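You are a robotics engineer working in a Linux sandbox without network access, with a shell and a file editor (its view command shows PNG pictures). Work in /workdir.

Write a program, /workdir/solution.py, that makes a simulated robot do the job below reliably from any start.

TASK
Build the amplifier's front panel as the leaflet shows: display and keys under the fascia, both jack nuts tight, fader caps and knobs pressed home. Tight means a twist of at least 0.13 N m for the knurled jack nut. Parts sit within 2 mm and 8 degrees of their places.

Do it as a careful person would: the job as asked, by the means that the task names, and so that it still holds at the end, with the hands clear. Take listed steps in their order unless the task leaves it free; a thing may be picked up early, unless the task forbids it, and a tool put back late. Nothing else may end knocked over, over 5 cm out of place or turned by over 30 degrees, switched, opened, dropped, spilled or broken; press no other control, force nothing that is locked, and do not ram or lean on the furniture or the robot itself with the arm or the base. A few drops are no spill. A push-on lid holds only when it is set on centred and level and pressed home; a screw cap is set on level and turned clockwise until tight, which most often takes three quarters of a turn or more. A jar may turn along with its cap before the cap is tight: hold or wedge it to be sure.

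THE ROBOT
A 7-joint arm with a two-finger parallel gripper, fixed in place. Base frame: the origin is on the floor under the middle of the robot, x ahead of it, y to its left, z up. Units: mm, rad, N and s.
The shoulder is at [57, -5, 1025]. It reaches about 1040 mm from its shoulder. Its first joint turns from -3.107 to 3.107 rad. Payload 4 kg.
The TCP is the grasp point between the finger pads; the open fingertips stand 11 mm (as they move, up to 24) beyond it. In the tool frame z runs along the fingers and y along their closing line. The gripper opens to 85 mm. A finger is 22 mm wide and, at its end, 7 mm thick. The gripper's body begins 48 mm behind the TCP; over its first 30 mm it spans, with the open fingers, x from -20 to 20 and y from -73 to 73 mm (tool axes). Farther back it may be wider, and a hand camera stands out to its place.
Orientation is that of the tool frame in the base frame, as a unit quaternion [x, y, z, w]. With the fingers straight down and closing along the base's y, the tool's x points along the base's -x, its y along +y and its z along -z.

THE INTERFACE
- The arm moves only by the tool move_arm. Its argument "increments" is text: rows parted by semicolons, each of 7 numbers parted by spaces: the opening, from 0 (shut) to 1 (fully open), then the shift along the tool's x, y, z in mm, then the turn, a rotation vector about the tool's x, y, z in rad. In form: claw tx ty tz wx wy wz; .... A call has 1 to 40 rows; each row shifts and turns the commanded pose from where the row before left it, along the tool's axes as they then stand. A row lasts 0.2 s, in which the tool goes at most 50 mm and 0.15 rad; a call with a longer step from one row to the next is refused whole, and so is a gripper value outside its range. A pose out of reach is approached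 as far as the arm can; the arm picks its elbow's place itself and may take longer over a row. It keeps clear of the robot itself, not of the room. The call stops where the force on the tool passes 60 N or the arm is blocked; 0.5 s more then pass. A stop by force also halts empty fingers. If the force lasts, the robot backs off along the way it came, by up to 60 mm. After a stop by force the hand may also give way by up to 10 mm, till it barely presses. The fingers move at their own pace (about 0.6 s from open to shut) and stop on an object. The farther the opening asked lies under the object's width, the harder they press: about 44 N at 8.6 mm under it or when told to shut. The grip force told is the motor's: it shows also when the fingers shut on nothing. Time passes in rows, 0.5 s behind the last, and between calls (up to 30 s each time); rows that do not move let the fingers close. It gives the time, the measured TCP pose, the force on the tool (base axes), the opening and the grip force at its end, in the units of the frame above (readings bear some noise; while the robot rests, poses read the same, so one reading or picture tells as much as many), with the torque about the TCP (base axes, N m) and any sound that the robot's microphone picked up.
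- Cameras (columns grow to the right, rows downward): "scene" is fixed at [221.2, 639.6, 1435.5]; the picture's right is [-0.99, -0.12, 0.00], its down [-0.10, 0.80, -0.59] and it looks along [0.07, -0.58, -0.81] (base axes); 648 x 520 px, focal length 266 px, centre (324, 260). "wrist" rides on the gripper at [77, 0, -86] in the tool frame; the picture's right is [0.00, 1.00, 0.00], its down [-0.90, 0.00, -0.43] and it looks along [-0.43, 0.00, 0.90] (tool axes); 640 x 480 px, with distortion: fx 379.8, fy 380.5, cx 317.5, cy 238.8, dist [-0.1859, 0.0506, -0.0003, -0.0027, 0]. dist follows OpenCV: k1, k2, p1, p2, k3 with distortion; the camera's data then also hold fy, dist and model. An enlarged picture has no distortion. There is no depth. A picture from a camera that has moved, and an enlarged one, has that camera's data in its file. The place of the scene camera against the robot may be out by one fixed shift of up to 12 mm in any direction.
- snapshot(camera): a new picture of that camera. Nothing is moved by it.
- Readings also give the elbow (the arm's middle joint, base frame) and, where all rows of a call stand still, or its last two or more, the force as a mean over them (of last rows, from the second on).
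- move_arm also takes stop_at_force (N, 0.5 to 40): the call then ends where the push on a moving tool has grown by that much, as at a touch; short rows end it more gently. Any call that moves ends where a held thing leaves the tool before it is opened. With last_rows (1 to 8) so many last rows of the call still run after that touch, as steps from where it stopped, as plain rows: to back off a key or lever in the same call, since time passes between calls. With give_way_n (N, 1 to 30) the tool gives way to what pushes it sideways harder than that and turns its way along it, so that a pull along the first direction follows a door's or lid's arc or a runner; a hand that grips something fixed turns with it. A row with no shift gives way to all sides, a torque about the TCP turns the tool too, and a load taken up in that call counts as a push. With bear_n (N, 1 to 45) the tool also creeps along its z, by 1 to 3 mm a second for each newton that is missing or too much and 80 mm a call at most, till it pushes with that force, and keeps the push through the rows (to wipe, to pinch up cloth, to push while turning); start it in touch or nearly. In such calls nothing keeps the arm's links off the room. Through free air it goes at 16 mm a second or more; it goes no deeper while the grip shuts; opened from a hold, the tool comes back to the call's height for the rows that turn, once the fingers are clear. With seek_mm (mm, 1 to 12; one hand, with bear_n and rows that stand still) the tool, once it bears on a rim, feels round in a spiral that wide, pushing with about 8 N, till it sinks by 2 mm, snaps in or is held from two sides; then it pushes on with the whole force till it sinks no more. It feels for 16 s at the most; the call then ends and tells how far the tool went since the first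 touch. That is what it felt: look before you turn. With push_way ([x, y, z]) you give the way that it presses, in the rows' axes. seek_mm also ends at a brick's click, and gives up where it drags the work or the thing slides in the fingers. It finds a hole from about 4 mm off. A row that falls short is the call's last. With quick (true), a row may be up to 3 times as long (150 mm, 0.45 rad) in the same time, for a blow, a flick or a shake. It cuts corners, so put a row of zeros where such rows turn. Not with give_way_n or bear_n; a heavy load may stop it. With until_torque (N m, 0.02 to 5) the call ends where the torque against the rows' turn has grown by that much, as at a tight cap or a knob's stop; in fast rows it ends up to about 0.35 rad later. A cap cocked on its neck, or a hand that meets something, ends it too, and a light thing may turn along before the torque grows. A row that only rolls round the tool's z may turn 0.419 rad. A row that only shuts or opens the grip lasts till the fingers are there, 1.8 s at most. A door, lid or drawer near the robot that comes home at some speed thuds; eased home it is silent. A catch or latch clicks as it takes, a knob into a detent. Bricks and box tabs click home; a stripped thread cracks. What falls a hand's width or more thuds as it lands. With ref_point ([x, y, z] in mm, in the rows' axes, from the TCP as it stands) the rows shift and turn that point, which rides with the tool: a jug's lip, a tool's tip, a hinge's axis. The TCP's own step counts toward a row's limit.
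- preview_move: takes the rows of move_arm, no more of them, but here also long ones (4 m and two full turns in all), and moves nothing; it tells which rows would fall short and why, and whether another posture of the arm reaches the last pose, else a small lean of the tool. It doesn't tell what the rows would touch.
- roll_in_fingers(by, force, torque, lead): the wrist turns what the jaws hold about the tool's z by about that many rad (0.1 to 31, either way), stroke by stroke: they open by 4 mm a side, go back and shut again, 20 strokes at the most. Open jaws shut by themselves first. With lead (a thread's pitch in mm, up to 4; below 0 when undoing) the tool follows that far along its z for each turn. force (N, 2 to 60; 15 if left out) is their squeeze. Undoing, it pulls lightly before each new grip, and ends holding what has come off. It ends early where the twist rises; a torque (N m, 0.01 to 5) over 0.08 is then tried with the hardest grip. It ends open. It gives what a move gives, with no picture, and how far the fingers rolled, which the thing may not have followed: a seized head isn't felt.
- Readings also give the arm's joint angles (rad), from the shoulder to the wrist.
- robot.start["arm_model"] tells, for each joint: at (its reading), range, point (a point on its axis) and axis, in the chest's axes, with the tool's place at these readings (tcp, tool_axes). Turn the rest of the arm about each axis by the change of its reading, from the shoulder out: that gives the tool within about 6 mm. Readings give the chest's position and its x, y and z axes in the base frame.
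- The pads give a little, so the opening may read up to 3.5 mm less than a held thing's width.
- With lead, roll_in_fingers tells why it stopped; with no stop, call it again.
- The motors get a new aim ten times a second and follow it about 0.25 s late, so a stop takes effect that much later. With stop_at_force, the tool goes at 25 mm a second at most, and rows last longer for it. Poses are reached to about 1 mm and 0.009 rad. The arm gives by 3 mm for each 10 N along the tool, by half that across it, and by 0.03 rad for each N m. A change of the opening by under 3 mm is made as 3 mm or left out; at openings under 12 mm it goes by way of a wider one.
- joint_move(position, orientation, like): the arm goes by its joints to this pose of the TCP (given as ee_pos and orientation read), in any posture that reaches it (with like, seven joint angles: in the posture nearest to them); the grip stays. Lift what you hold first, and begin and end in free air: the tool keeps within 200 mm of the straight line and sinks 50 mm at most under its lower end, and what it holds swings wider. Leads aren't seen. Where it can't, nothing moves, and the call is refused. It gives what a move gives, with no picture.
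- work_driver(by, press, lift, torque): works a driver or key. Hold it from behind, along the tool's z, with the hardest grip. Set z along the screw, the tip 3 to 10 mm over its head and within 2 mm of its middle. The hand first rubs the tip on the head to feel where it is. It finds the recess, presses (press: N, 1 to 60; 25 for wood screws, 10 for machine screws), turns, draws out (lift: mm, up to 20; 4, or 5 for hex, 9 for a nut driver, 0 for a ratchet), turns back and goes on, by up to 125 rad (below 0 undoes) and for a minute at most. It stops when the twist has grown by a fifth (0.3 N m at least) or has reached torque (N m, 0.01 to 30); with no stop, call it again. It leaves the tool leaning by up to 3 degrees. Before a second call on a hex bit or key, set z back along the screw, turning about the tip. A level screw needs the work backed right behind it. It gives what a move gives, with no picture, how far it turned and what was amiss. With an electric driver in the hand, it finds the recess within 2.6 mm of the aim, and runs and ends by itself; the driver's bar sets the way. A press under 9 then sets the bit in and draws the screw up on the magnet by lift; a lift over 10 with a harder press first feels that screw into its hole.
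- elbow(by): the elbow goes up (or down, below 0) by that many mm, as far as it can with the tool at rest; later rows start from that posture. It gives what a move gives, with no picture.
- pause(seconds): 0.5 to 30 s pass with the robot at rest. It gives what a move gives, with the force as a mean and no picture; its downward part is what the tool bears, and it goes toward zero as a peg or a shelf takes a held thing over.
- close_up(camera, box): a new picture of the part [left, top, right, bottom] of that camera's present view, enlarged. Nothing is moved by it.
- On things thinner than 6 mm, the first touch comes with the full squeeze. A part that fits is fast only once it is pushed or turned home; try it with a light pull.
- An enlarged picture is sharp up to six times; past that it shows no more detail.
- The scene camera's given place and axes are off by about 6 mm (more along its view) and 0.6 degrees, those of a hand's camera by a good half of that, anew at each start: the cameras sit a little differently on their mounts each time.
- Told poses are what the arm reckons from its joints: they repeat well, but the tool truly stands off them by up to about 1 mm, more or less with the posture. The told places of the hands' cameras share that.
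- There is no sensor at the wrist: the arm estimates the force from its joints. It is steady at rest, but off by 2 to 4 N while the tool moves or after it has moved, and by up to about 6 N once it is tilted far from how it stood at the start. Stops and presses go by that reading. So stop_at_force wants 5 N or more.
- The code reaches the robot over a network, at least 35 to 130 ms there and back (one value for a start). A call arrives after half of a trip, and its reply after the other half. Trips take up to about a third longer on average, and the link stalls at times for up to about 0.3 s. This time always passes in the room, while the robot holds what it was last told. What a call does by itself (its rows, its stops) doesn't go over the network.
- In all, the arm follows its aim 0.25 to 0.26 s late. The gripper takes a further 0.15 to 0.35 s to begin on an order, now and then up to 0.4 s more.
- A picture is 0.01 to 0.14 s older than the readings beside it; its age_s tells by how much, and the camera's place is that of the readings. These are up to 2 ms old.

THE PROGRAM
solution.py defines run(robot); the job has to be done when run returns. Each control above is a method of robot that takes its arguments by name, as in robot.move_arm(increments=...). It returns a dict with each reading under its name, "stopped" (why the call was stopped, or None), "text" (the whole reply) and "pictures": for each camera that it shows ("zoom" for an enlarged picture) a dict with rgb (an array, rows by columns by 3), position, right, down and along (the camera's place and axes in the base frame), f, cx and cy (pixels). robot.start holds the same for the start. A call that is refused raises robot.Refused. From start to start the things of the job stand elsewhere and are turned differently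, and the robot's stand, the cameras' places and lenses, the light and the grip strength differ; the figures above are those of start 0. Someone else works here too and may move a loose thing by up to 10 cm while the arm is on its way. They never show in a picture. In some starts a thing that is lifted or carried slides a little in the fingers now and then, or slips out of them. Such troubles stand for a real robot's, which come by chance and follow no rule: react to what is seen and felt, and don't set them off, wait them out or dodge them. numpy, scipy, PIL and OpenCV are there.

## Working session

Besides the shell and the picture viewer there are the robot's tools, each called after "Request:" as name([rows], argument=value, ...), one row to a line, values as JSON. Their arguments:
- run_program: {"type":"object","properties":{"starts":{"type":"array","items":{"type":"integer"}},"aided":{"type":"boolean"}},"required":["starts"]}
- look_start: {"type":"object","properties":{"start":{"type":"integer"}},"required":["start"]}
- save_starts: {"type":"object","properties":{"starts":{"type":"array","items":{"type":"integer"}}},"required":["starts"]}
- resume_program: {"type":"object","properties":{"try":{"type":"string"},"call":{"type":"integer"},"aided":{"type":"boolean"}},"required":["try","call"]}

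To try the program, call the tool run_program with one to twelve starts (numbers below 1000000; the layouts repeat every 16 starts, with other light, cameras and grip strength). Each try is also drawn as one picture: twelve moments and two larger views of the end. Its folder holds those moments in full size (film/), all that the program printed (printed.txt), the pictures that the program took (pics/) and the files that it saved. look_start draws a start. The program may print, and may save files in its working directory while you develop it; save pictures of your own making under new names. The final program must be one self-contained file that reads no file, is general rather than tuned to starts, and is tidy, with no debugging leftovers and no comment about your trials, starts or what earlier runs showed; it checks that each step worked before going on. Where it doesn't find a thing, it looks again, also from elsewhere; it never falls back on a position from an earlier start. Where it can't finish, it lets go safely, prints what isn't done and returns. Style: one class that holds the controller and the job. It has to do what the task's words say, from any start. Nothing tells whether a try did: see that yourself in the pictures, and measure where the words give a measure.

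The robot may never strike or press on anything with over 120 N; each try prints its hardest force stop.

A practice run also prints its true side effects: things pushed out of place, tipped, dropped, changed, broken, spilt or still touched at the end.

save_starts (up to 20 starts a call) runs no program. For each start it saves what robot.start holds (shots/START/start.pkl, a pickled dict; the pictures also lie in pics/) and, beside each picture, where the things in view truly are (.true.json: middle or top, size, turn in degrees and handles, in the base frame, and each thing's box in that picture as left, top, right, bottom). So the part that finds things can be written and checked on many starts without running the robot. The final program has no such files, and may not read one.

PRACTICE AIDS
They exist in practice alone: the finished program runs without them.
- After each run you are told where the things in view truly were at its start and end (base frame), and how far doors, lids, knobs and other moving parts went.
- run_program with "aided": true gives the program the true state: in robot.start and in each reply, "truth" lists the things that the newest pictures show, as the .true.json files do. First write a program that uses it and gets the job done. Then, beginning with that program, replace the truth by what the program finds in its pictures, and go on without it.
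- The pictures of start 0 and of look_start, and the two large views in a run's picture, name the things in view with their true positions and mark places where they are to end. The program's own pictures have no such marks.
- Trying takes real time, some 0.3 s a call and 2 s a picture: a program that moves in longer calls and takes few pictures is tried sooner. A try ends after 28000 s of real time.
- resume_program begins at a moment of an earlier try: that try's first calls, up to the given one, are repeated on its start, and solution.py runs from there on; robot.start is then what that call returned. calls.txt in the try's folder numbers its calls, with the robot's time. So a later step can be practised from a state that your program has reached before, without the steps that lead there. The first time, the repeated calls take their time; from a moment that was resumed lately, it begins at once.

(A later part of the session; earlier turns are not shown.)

View /tmp/a.png

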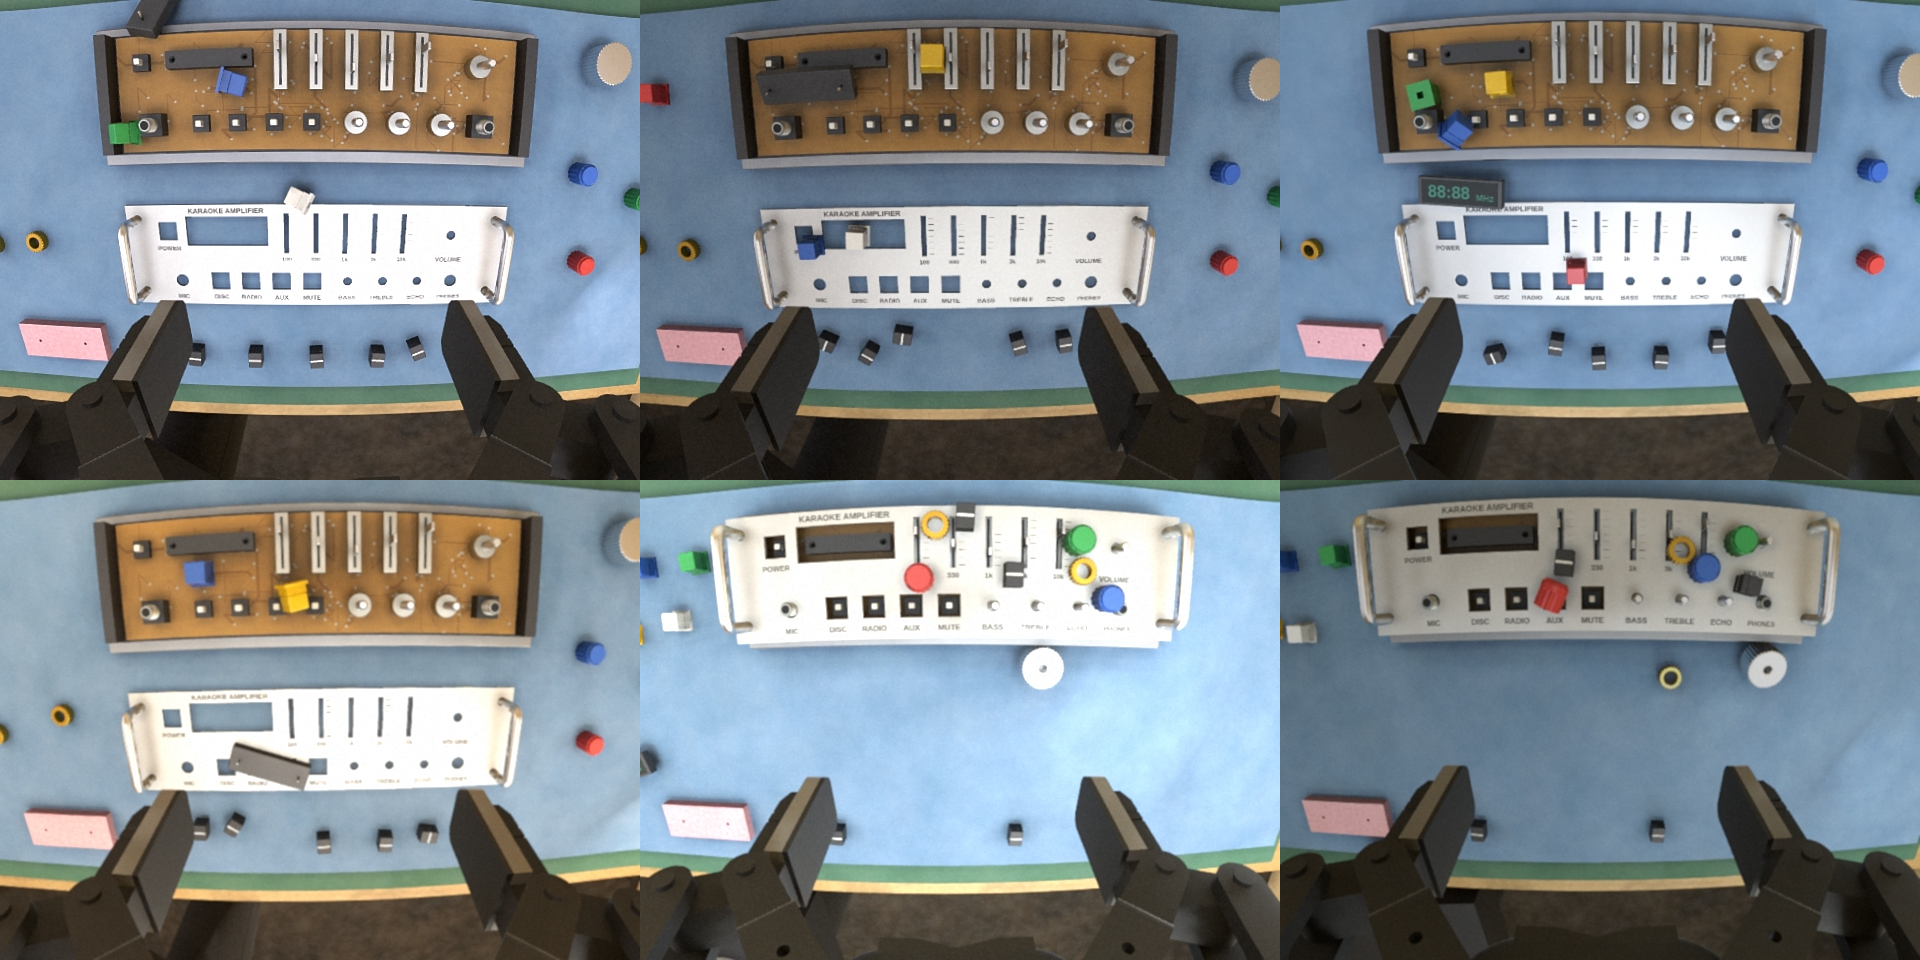

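View /workdir/runs/026_start1022/film.png

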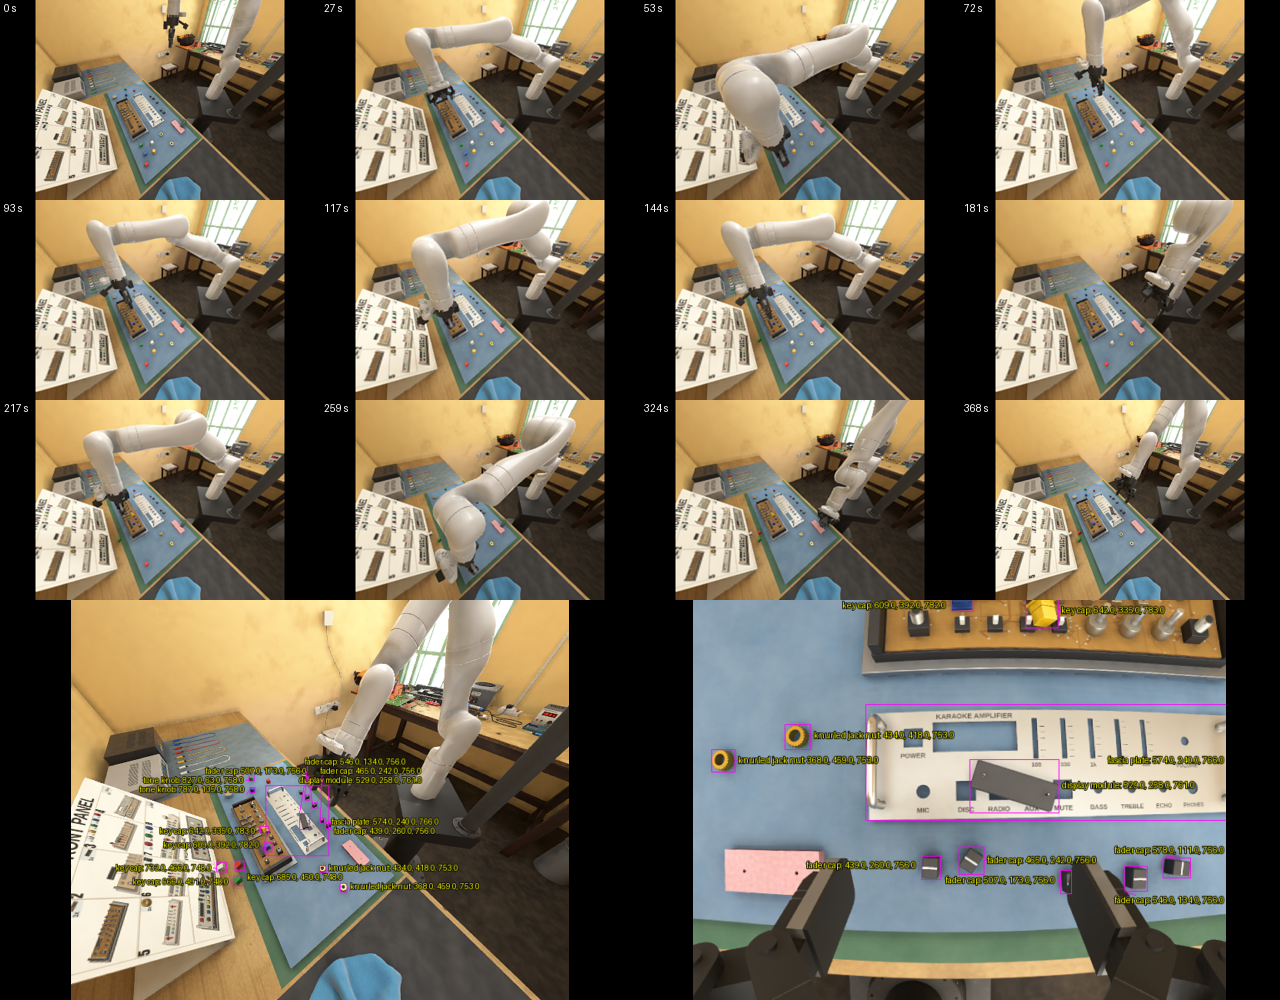

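```bash
cd /workdir; wc -l dev/p*_*.py dev/x*.py; cat dev/mk.sh; cat dev/p1_geometry.py dev/p2_parts.py
```

```text
   177 dev/p1_geometry.py
   106 dev/p2_parts.py
   256 dev/p3_vision.py
   254 dev/p3b_find.py
    81 dev/p3c_room.py
   233 dev/p4_arm.py
   576 dev/p5_job.py
    17 dev/x1.py
    40 dev/x2.py
    86 dev/x3.py
    20 dev/x4.py
    71 dev/x5.py
    45 dev/x6.py
     2 dev/xa.py
     2 dev/xd.py
    33 dev/xe.py
    58 dev/xh.py
     3 dev/xr.py
  2060 total
cd /workdir; cat dev/p[0-9]*_*.py dev/xh.py dev/$1.py > solution.py; python -c "import ast;ast.parse(open('solution.py').read())"
"""Assemble the amplifier's front panel as its leaflet shows.

The hand camera does the measuring: edge models of the parts are fitted to its
pictures. The "panel frame" lies under the middle of the control board, on the
blue job board, with x to the right of the lettering and y to its top.
Lengths are in mm; poses are 4 x 4 matrices.
"""
import contextlib
import functools
import itertools
import math
import re
from types import SimpleNamespace as Record

import cv2
import numpy as np
from scipy.optimize import least_squares
from scipy.spatial.transform import Rotation

PI = math.pi
UP = np.array([0.0, 0.0, 1.0])


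# ---------------------------------------------------------------- rigid motions

def rigid(axes=np.eye(3), origin=(0, 0, 0)):
    pose = np.eye(4)
    pose[:3, :3], pose[:3, 3] = axes, origin
    return pose


def shift(x=0.0, y=0.0, z=0.0):
    return rigid(origin=(x, y, z))


def turn(x=0.0, y=0.0, z=0.0):
    return rigid(cv2.Rodrigues(np.array([x, y, z], float))[0])


def inverse(pose):
    return rigid(pose[:3, :3].T, -pose[:3, :3].T @ pose[:3, 3])


def carry(pose, points):
    return np.asarray(points, float) @ pose[:3, :3].T + pose[:3, 3]


def motion(six):
    return shift(*six[:3]) @ turn(*six[3:])


def six_of(pose):
    return np.r_[pose[:3, 3], Rotation.from_matrix(pose[:3, :3]).as_rotvec()]


def heading(pose):
    return math.atan2(pose[1, 0], pose[0, 0])


def lean(pose):
    return math.acos(np.clip(pose[2, 2], -1, 1))


def wrap(angle, period=2 * PI):
    return (angle + period / 2) % period - period / 2


def unit(vectors):
    return vectors / (np.linalg.norm(vectors, axis=-1, keepdims=True) + 1e-9)


# ---------------------------------------------------------------- edge models
# A shape holds edge samples and convex hulls. An edge sample is a row of: point,
# tangent, the normals of its two faces, whether it shows only as a silhouette,
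# whether it is brighter outside (1), inside (-1) or either (0), and its radius.

def oblong(x, y, length, width):
    return np.array([[-1, -1], [1, -1], [1, 1], [-1, 1]]) * [length / 2, width / 2] + [x, y]


def disc(x, y, diameter, sides=None):
    sides = sides or (12 if diameter < 12 else 32)
    angle = np.arange(sides) * 2 * PI / sides
    return np.c_[np.cos(angle), np.sin(angle)] * diameter / 2 / math.cos(PI / sides) + [x, y]


def samples(start, end, face_a, face_b, pitch, smooth=0, sign=0, radius=0.0):
    count = max(1, round(np.linalg.norm(end - start) / pitch))
    share = (np.arange(count) + 0.7) / (count + 0.4)
    rest = np.r_[unit(end - start), face_a, face_b, smooth, sign, radius]
    return np.c_[start + share[:, None] * (end - start), np.tile(rest, (count, 1))]


def mark(outline, z, sign, pitch=3.0, facing=UP):
    """A line on a level face: a hole's rim or the border of a print."""
    corners = np.c_[outline, np.full(len(outline), z)]
    edges = [samples(a, b, facing, facing, pitch, sign=sign)
             for a, b in zip(corners, np.roll(corners, -1, 0))]
    return Record(edges=np.vstack(edges), hulls=[], corners=[])


def prism(outline, foot, top, pitch=3.0, show="all", sign=0, radius=0.0):
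    """An upright convex body; show is "all" its edges, its "outline", its "top" rim or "none"."""
    low = np.c_[outline, np.full(len(outline), foot)]
    high = low + (top - foot) * UP
    sides = unit(np.cross(np.roll(low, -1, 0) - low, UP))
    hull = np.vstack([np.c_[sides, (sides * low).sum(1)], [0, 0, 1, top], [0, 0, -1, -foot]])
    edges = [np.zeros((0, 15))]
    smooth = show == "outline"
    for i in range(len(outline) if show != "none" else 0):
        edges.append(samples(high[i - 1], high[i], UP, sides[i - 1], pitch, smooth, sign, radius))
        if show != "top":
            edges.append(samples(low[i - 1], low[i], -UP, sides[i - 1], pitch, smooth, 0, radius))
            edges.append(samples(low[i], high[i], sides[i - 1], sides[i], pitch, smooth or len(outline) > 4,
                                 0, radius * (len(outline) == 4)))
    return Record(edges=np.vstack(edges), hulls=[hull], corners=[np.vstack([low, high])])


def joined(*shapes):
    return Record(edges=np.vstack([s.edges for s in shapes]), hulls=[h for s in shapes for h in s.hulls],
                  corners=[c for s in shapes for c in s.corners])


def moved(hulls, pose):
    normals = [h[:, :3] @ pose[:3, :3].T for h in hulls]
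    return [np.c_[n, h[:, 3] + n @ pose[:3, 3]] for n, h in zip(normals, hulls)]


def placed(shape, pose):
    """The shape, moved to a pose."""
    edges = shape.edges.copy()
    edges[:, :12] = (edges[:, :12].reshape(-1, 3) @ pose[:3, :3].T).reshape(-1, 12)
    edges[:, :3] += pose[:3, 3]
    return Record(edges=edges, hulls=moved(shape.hulls, pose), corners=[carry(pose, c) for c in shape.corners])


def hidden(points, eye, hulls):
    """Which points have one of the hulls between them and the eye."""
    result = np.zeros(len(points), bool)
    for hull in hulls:
        depth = hull[:, 3] - 0.15 - points @ hull[:, :3].T
        rate = (eye - points) @ hull[:, :3].T
        share = depth / np.where(np.abs(rate) < 1e-9, 1e-9, rate)
        enter = np.where(rate < -1e-9, share, 0).max(1).clip(0)
        leave = np.where(rate > -1e-9, share, 1).min(1).clip(None, 1)
        result |= enter < leave
    return result


def seen_from(eye, edges, hulls):
    """The edge samples that show from the eye, each moved to where its rounded edge appears."""
    sight, face_a, face_b = unit(eye - edges[:, :3]), edges[:, 6:9], edges[:, 9:12]
    a, b = (sight * face_a).sum(1) > 0.1, (sight * face_b).sum(1) > 0.1
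    shown = np.where(edges[:, 12] > 0, a ^ b, a | b)
    shown[shown] = ~hidden(edges[shown, :3], eye, hulls)
    edges, outward = edges[shown], (face_a + face_b)[shown]
    grazing = np.cross(edges[:, 3:6], sight[shown])
    bulge = unit(np.where((a ^ b)[shown, None], grazing * (grazing * outward).sum(1, keepdims=True), outward))
    edges[:, :3] += edges[:, 14:] * (bulge - outward)
    return edges


def tip_reach(opening):
    """How far the fingertips stand beyond the TCP at an opening."""
    return math.sqrt(57.5 ** 2 - (opening / 2 - 5.5) ** 2) - 33.3


def finger_hulls(opening, margin):
    """Bounds of the pads, the fingers behind them, their links and the palm, in the tool frame."""
    tip, half = tip_reach(opening), opening / 2
    blocks = [(38, -55, 55, -90, -56)]
    for side in (-1, 1):
        blocks += [(11.5, side * (half + 0.3), side * (half + 7), tip - 38, tip),
                   (8.5, side * (half + 6), side * (half + 14), tip - 38, tip - 5),
                   (20, side * (half + 2), side * (half + 39), -60, tip - 36)]
    return [prism(oblong(0, (a + b) / 2, 2 * (x + margin), abs(b - a) + 2 * margin), foot - margin, top + margin,
                  show="none").hulls[0] for x, a, b, foot, top in blocks]
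# ---------------------------------------------------------------- the product

FRONT_ROW, BACK_ROW, FADER_ROW = -22.0, 22.0, 20.0
KEY_PLACES = {"blue": (-82, FRONT_ROW), "green": (-56, FRONT_ROW), "yellow": (-30, FRONT_ROW),
              "white": (-4, FRONT_ROW), "red": (-124, BACK_ROW)}
TONE_PLACES = {"blue": (26, FRONT_ROW), "green": (56, FRONT_ROW), "red": (86, FRONT_ROW)}
VOLUME_PLACE = (112, 19)
JACK_PLACES = ((-116, FRONT_ROW), (116, FRONT_ROW))
FADER_PLACES = ((-25, 26), (-1, 18), (23, 13), (47, 20), (71, 28))
DISPLAY_PLACE = (-74, BACK_ROW)
RAIL_TOP, STEM_TOP, SOCKET_TOP, JACK_TOP, LEVER_TOP, SHAFT_TOP = 35.8, 35.9, 33.6, 47.2, 49.9, 55.0
PLATE, HANDLE_X, HANDLE_Y, HANDLE_TOP = 3.0, 150.0, 32.0, 35.0


def board_shape():
    bodies = [prism(oblong(0, 0, 336, 104), 0, 8, 16, "top"),
              prism(oblong(0, 0, 300, 84), 8, 21, show="none"),
              prism(oblong(*DISPLAY_PLACE, 60, 12), 21, SOCKET_TOP, show="none")]
    for side in (-1, 1):
        bodies.append(prism(oblong(side * 150.5, 0, 9, 84), 8, RAIL_TOP, 8, "top"))
    for x, y in FADER_PLACES:
        bodies += [prism(oblong(x, FADER_ROW, 8.7, 39.8), 21, 31.8, 5, "top", -1),
                   prism(oblong(x, y, 1.8, 4.8), 31.8, LEVER_TOP, show="none")]
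    for place in KEY_PLACES.values():
        bodies += [prism(oblong(*place, 13, 13), 21, 26.3, 5, "top"),
                   prism(oblong(*place, 3.9, 3.9), 26.3, STEM_TOP, 2, "top", -1)]
    for place in (*TONE_PLACES.values(), VOLUME_PLACE):
        bodies += [prism(disc(*place, 15.2, 16), 21, 35.6, show="top", sign=-1),
                   prism(disc(*place, 6), 35.6, SHAFT_TOP - 1, show="none"),
                   mark(disc(*place, 4.15, 8), SHAFT_TOP, -1)]
    for place in JACK_PLACES:
        bodies += [prism(oblong(*place, 15.9, 15.9), 21, RAIL_TOP, 5, "top"),
                   prism(disc(*place, 9.4), RAIL_TOP, JACK_TOP - 0.5, show="none"),
                   mark(disc(*place, 5.8), JACK_TOP, 1)]
    return joined(*bodies)


def fascia_shape():
    holes = [oblong(*place, 15.6, 15.6) for place in KEY_PLACES.values()]
    holes += [oblong(x, FADER_ROW, 4.05, 33.8) for x, _ in FADER_PLACES]
    holes += [disc(*place, 7.4) for place in (*TONE_PLACES.values(), VOLUME_PLACE)]
    holes += [disc(*place, 10.8) for place in JACK_PLACES] + [oblong(*DISPLAY_PLACE, 68.1, 24.6)]
    bodies = [prism(oblong(0, 0, 320, 88), 0, PLATE, 5, "top")] + [mark(h, PLATE, 0, 4) for h in holes]
    for side in (-1, 1):
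        x = side * HANDLE_X
        bodies += [prism(oblong(x, 0, 9, 73), HANDLE_TOP - 9, HANDLE_TOP, show="none")]
        bodies += [prism(disc(x, y, 9), PLATE, HANDLE_TOP, show="none") for y in (-HANDLE_Y, HANDLE_Y)]
    return joined(*bodies)


BOARD, FASCIA = board_shape(), fascia_shape()
FASCIA_SEAT = shift(z=RAIL_TOP)
COVERED_BOARD = joined(BOARD, placed(FASCIA, FASCIA_SEAT), prism(oblong(0, 0, 320, 88), 8, RAIL_TOP + PLATE, show="none"))
JOB_BOARD = prism(oblong(0, -95, 716, 336), -9, 0, show="none")
FOAM = prism(oblong(-243, -218, 90, 36), 0, 10, show="none")
BENCH_TOP, BENCH_EDGE, LEAFLET_LEFT = -9.0, -302.0, -185.0
BENCH_HEIGHT = 750.0

# Log ratios to the job board's blue: red over green, blue over green, and brightness.
COLOURS = {"red": (1.0, -0.18, -0.35), "green": (-0.4, -0.55, -0.4), "blue": (-0.15, 0.33, -0.25),
           "yellow": (0.35, -0.95, 0.05), "brass": (0.3, -0.6, -0.15), "white": (0.2, -0.2, 0.35),
           "silver": (0.2, -0.22, 0.2), "black": (0.12, -0.14, -0.5)}


def underside(outline):
    return mark(outline[::-1], 0, -1, 1.5, -UP)


# Each kind of loose part stands on z = 0 of its own frame. It is held between its middle and pinch;
# symmetry is the turn about z that leaves it the same (0: any); rests are the turns that lay it on
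# its other faces. In the panel frame, it meets what takes it at the height peg, has surely
# entered it under the height entry, and is home at seat.
UPRIGHT, ON_SIDE, ON_END, ON_HEAD = (0, 0, 0), (PI / 2, 0, 0), (0, PI / 2, 0), (PI, 0, 0)
KEY = Record(
    name="key cap", size=(14, 14, 18), middle=9, pinch=12.5, symmetry=PI / 2, rests=[(1.66, 0, 0), ON_HEAD],
    peg=STEM_TOP, entry=32.6, seat=28.8, colours=list(KEY_PLACES),
    shape=joined(prism(oblong(0, 0, 17.2, 17.2), 0, 1.3, 2, "outline"),
                 prism(oblong(0, 0, 13.9, 13.9), 1.3, 6.9, 2, "top"),
                 prism(oblong(0, 0, 13, 13), 6.9, 18, 2), underside(oblong(0, 0, 5, 5))))
NUT = Record(
    name="jack nut", size=(18, 18, 9), middle=4.5, pinch=4.5, symmetry=0, rests=[ON_SIDE],
    peg=JACK_TOP, entry=45.8, seat=RAIL_TOP + PLATE, colours=["brass"],
    shape=joined(prism(disc(0, 0, 17.4), 0, 9.2), mark(disc(0, 0, 10.65, 24), 9.2, 1),
                 underside(disc(0, 0, 10.65, 24))))
FADER = Record(
    name="fader cap", size=(12, 16, 14), middle=7, pinch=8.5, symmetry=PI, rests=[ON_SIDE, ON_END, ON_HEAD],
    peg=LEVER_TOP, entry=46, seat=39.9, colours=["black"],
    shape=joined(prism(oblong(0, 0, 11.9, 16), 0, 9.55, 2), prism(oblong(0, 0, 11.1, 15.25), 9.55, 14.1, 2, "outline"),
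                 mark(oblong(0, 0, 11, 1.5), 14.29, -1, 1.5)))
TONE = Record(
    name="tone knob", size=(18, 18, 19), middle=9.5, pinch=10.5, symmetry=0, rests=[ON_SIDE, ON_HEAD],
    peg=SHAFT_TOP, entry=50, seat=40.0, colours=list(TONE_PLACES),
    shape=joined(prism(disc(0, 0, 18.1), 0, 15.3, show="outline"), prism(disc(0, 0, 18.8), 15.3, 16.3, show="top"),
                 prism(disc(0, 0, 15.1), 16.3, 19, show="top"), underside(disc(0, 0, 8))))
VOLUME = Record(
    name="volume knob", size=(32, 32, 20), middle=10, pinch=11, symmetry=0, rests=[ON_SIDE, ON_HEAD],
    peg=SHAFT_TOP, entry=50, seat=40.0, colours=["silver"],
    shape=joined(prism(disc(0, 0, 31.6), 0.45, 19.65), prism(disc(0, 0, 28), 0, 20, show="none"),
                 underside(disc(0, 0, 8))))
DISPLAY_BODY = prism(oblong(0, 0, 66, 22), 9, 17, radius=1.0)
DISPLAY = Record(
    name="display", size=(66, 22, 17), middle=12.85, pinch=11, symmetry=2 * PI, rests=[(1.53, 0, 0), (-1.53, 0, 0)],
    peg=SOCKET_TOP, entry=31.4, seat=24.9, colours=["black"],
    shape=joined(DISPLAY_BODY, mark(oblong(0, 0, 60, 18), 17.3, 1),
                 *[prism(disc(x, 0, 2), 0, 9, show="outline") for x in (-25, 25)]))
SMALL_KINDS = (KEY, NUT, FADER, TONE, VOLUME)
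```

```bash
cd /workdir; cat dev/p3_vision.py
```

```text
# ---------------------------------------------------------------- pictures

def view_of(picture):
    """A picture with its lens and the pose of its camera, as the robot tells it."""
    axes = np.array([picture["right"], picture["down"], picture["along"]], float).T
    told = rigid(Rotation.from_matrix(axes).as_matrix(), picture["position"])
    return Record(rgb=np.asarray(picture["rgb"], np.float32), told=told, camera=told, hand=[],
                  focal=np.array([picture["f"], picture.get("fy") or picture["f"]], float),
                  centre=np.array([picture["cx"], picture["cy"]], float),
                  dist=picture.get("dist"), cache={})


def pixels(view, seen):
    """Where points, given in the camera's frame, fall in the picture."""
    depth = np.maximum(seen[..., 2], 1.0)
    x, y = np.clip(seen[..., 0] / depth, -2, 2), np.clip(seen[..., 1] / depth, -2, 2)
    if view.dist is not None:
        k1, k2, p1, p2, k3 = (float(k) for k in view.dist)
        r2 = x * x + y * y
        gain = 1 + r2 * (k1 + r2 * (k2 + r2 * k3))
        x, y = (x * gain + 2 * p1 * x * y + p2 * (r2 + 2 * x * x),
                y * gain + 2 * p2 * x * y + p1 * (r2 + 2 * y * y))
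    return np.stack([x * view.focal[0] + view.centre[0], y * view.focal[1] + view.centre[1]], -1)


def project(view, points):
    return pixels(view, carry(inverse(view.camera), points))


def inside(view, spots, margin=0.0):
    height, width = view.rgb.shape[:2]
    x, y = spots[..., 0], spots[..., 1]
    return (x >= margin) & (x <= width - 1 - margin) & (y >= margin) & (y <= height - 1 - margin)


def blurred(view, sigma):
    """The picture, smoothed, with more contrast in its dark parts."""
    sigma = round(max(sigma, 0.7) * 4) / 4
    if sigma not in view.cache:
        view.cache[sigma] = cv2.GaussianBlur(22 * np.sqrt(view.rgb + 8), (0, 0), sigma)
    return view.cache[sigma]


def sample(image, spots):
    spots = spots.astype(np.float32)
    return cv2.remap(image, spots[..., 0], spots[..., 1], cv2.INTER_LINEAR, None, cv2.BORDER_REPLICATE)


def colours_at(view, points):
    """The colours at an array (rows by columns) of points, and where the view holds them."""
    spots = project(view, points)
    clear = inside(view, spots, 1)
    if view.hand:
        clear[clear] = ~hidden(points[clear], view.camera[:3, 3], view.hand)
    return sample(view.rgb, spots), clear


def plan_grid(frame, xs, ys, z):
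    x, y = np.meshgrid(xs, ys)
    return carry(frame, np.stack([x, y, np.full(x.shape, z)], -1))


# ---------------------------------------------------------------- fitting edge models

def visible_edges(shape, pose, view, blockers=()):
    hulls = shape.hulls + moved(view.hand + list(blockers), inverse(pose))
    edges = seen_from(carry(inverse(pose), view.camera[:3, 3]), shape.edges, hulls)
    return edges[inside(view, project(view, carry(pose, edges[:, :3])), 4)]


def match_edges(edges, pose, view, reach):
    """Search across each edge, by reach mm either way, for the picture's own edge."""
    if not len(edges):
        return None
    seen = inverse(view.camera) @ pose
    points = carry(seen, edges[:, :3])
    spots = pixels(view, points)
    along = unit(pixels(view, carry(seen, edges[:, :3] + 0.3 * edges[:, 3:6])) - spots)
    across = np.c_[-along[:, 1], along[:, 0]]
    scale = view.focal[0] / points[:, 2]
    span = np.maximum(reach * scale, 1.6)
    image = blurred(view, np.median(span) / 5)
    steps = np.linspace(-1.25, 1.25, 21)
    line = spots[:, None] + (span[:, None] * steps)[..., None] * across[:, None]
    sideways = (along * np.maximum(0.8 * scale, 1)[:, None])[:, None]
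    profile = sum(sample(image, line + k * sideways) for k in (-1, -0.5, 0, 0.5, 1)) / 5
    slope = profile[:, 2:] - profile[:, :-2]
    slope -= np.median(slope, 1, keepdims=True) * (span > 3)[:, None, None]
    sign = edges[:, 13:14]
    strength = np.where(sign == 0, np.linalg.norm(slope, axis=2), slope.sum(2) * sign / 1.7)
    left, middle, right = strength[:, :-2], strength[:, 1:-1], strength[:, 2:]
    merit = middle * ((middle >= left) & (middle >= right)) * np.exp(-0.6 * steps[2:-2] ** 2)
    best = (np.arange(len(edges)), merit.argmax(1))
    bend = np.minimum(left[best] - 2 * middle[best] + right[best], -1e-6)
    offset = (steps[2:-2][best[1]] + 0.0625 * (left[best] - right[best]) / bend) * span
    contrast = np.maximum(merit[best], 0) * 10 * math.hypot(max(np.median(span) / 5, 0.7), 1) / span
    weight = contrast / (contrast + 30)
    return Record(points=edges[:, :3], target=spots + offset[:, None] * across, across=across,
                  scale=scale, weight=weight)


def fit(shape, pose, views, slack, reaches, blockers=(), frame=None):
    """Refine a pose so that the shape's edges lie on those in the views.

    slack is the expected error of the pose along and about the axes of the frame (its own, if none);
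    of several cameras, each may stand a little off too. Gives the pose and the share of the shape's
    edges that the views bear out.
    """
    frame = pose if frame is None else frame
    wobble = 0.4 * (len(views) > 1)

    def poses_of(x):
        body = frame @ motion(x[:6] * slack) @ inverse(frame) @ pose
        return [shift(*view.camera[:3, :2] @ off * wobble) @ body for view, off in zip(views, x[6:].reshape(-1, 2))] + [body]

    def misses(x):
        return np.concatenate([((project(view, carry(body, m.points)) - m.target) * m.across).sum(1) / m.scale
                               for view, body, m in zip(views, poses_of(x), matches) if m])

    x = np.zeros(6 + 2 * len(views))
    for reach in reaches:
        matches = [match_edges(visible_edges(shape, body, view, blockers), body, view, reach)
                   for view, body in zip(views, poses_of(x))]
        trust = np.concatenate([m.weight if m else [] for m in matches])
        if len(trust) < 12:
            return Record(pose=pose, support=0.0, count=0)
        miss = misses(x)
        slopes = np.stack([(misses(x + 1e-3 * e) - miss) / 1e-3 for e in np.eye(len(x))], 1)
        step = np.zeros(len(x))
        for spread in (0.8, 0.5, 0.35, 0.25, 0.25):
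            weight = trust / (1 + ((miss + slopes @ step) / (spread * reach)) ** 2) ** 2 / (0.3 + 0.4 * reach) ** 2
            normal = slopes.T @ (slopes * weight[:, None]) + np.eye(len(x))
            step = -np.linalg.solve(normal, slopes.T @ (weight * miss) + x)
        x = x + step
    agree = (trust > 0.22) & (np.abs(misses(x)) < 0.5 * reaches[-1])
    return Record(pose=poses_of(x)[-1], support=float(agree.mean()), count=int(agree.sum()))


def edge_maps(view, radius):
    """For each of 12 directions, how sharp an edge of that direction lies within radius pixels."""
    key = ("edges", round(radius))
    if "edges" not in view.cache:
        gx, gy = [cv2.Sobel(blurred(view, 1.0), cv2.CV_32F, *order) / 8 for order in ((1, 0), (0, 1))]
        cosine, sine = (gx * gx - gy * gy).sum(2), 2 * (gx * gy).sum(2)
        power = np.hypot(cosine, sine) + 1e-3
        view.cache["edges"] = [np.rint(255 * np.maximum(cosine * math.cos(angle) + sine * math.sin(angle), 0) ** 2
                                       / (power * (power + 30))).astype(np.uint8) for angle in np.arange(12) * PI / 6]
    if key not in view.cache:
        size = (2 * (key[1] // 2) + 1,) * 2
        reach = np.ones((2 * key[1] + 1,) * 2, np.uint8)
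        view.cache[key] = np.array([np.pad(cv2.blur(cv2.dilate(m, reach), size), 1) for m in view.cache["edges"]])
    return view.cache[key]


def edge_scores(shape, pose, shifts, view, play, most):
    """How well the shape's edges lie on edges of the view, for each small shift of a pose."""
    seen = inverse(view.camera) @ pose
    edges = visible_edges(shape, pose, view)
    edges = edges[::1 + len(edges) // most]
    points = carry(seen, edges[:, :3])
    probes = [np.zeros(3), *view.camera[:3, :3], edges[:, 3:6] @ seen[:3, :3].T]
    spots, *others = pixels(view, np.array([points + probe for probe in probes]))
    slopes = np.array(others) - spots
    column, row = [np.clip(spots[:, k] + 1.5 + shifts @ slopes[:3, :, k], 0, limit + 1).astype(np.int32)
                   for k, limit in enumerate(view.rgb.shape[1::-1])]
    direction = np.rint(np.arctan2(slopes[3, :, 0], -slopes[3, :, 1]) * 12 / PI).astype(int) % 12
    maps = edge_maps(view, max(1.0, play * view.focal[0] / max(seen[2, 3], 60)))
    return maps[direction, row, column].sum(1) / 255 / (len(edges) + 4)


def search(shape, poses, shifts, views, play, most=160):
    """The best of the poses, each tried with all the shifts; edges may miss by play mm."""
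    scores = np.array([np.mean([edge_scores(shape, pose, shifts, view, play, most) for view in views], 0)
                       for pose in poses])
    best, offset = np.unravel_index(scores.argmax(), scores.shape)
    return Record(pose=shift(*shifts[offset]) @ poses[best], score=float(scores.max()))


def grid(limit, step, heights=(0,)):
    """Shifts in a level square, at some heights."""
    return np.array(list(itertools.product(span(limit, step), span(limit, step), heights)), float)


def spun(pose, turns, centre=(0, 0, 0)):
    """The pose turned by each of the angles about an upright line through a point of its own."""
    pivot = shift(*carry(pose, centre))
    return [pivot @ turn(z=angle) @ inverse(pivot) @ pose for angle in turns]


def span(limit, step):
    return np.arange(-round(limit / step), round(limit / step) + 1) * step


# ---------------------------------------------------------------- finding things

def best_match(evidence, xs, ys, pattern, limit, angles):
    """The level pose at which pattern(x, y), which ends within limit, best fits a map of evidence."""
    cell = xs[1] - xs[0]
    x, y = np.meshgrid(span(limit, cell), span(limit, cell))
    best = Record(score=-np.inf)
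    for angle in angles:
        weights = pattern(x * math.cos(angle) + y * math.sin(angle), y * math.cos(angle) - x * math.sin(angle))
        scores = cv2.filter2D(evidence.astype(np.float32), -1, weights / np.abs(weights).sum(),
                              borderType=cv2.BORDER_CONSTANT)
        _, top, _, (column, row) = cv2.minMaxLoc(scores)
        if top > best.score:
            best = Record(score=top, pose=shift(xs[column], ys[row]) @ turn(z=angle))
    return best


def blueness(rgb):
    return np.clip((rgb[..., 2] - rgb[..., 0]) / (rgb.sum(-1) + 40) / 0.08 - 0.15, -1, 1)


def rough_panel(views):
    """The rough panel frame: a brown circuit board on a big blue board, on wood."""
    def pattern(x, y):
        weights = np.where((abs(x) < 385) & (abs(y + 95) < 215), -0.8, 0.0)
        weights[(abs(x) < 360) & (abs(y + 95) < 170)] = 1
        weights[(abs(x) < 170) & (y > -175) & (y < 55)] = 0
        weights[(abs(x) < 150) & (abs(y) < 42)] = -4
        return weights

    xs = span(1020, 6.0)
    points = plan_grid(np.eye(4), xs, xs, BENCH_HEIGHT + 8)
    evidence = 0
    for view in views:
        rgb, clear = colours_at(view, points)
        evidence = evidence + blueness(rgb) * clear * (carry(inverse(view.camera), points)[..., 2] > 100)
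    return shift(z=BENCH_HEIGHT) @ best_match(evidence, xs, xs, pattern, 490, np.radians(range(0, 360, 2))).pose


def board_in(view, guess, limit):
    """The control board in one view, within limit of a guess."""
    wide = limit > 20
    step = 3 if wide else 1.5
    rough = search(BOARD, spun(guess, span(0.06, 0.015) if wide else [0]),
                   grid(limit, step, span(20, 10) if wide else [0]), [view], 0.6 * step, 300)
    return fit(BOARD, rough.pose, [view], (5, 5, 8, 0.008, 0.008, 0.02), (4, 3, 2, 1.5, 1))


def hand_eye(views, boards, panel):
    """The level panel frame and the error of the camera's mount that best explain the boards seen."""
    corners = np.array(list(itertools.product((-120, 120), (-40, 40), (20, 55))), float)
    slack = np.array([3, 3, 3, 0.008, 0.008, 0.008])

    def unpack(x):
        return shift(*panel[:3, 3] + x[:3]) @ turn(z=heading(panel) + x[3] / 200), motion(x[4:] * slack)

    def misses(x):
        frame, error = unpack(x)
        return np.concatenate([x[4:]] + [
            (pixels(view, carry(inverse(view.told @ error) @ frame, corners))
             - project(view, carry(board.pose, corners))).ravel() for view, board in zip(views, boards)])

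    return unpack(least_squares(misses, np.zeros(10), loss="soft_l1").x)
```

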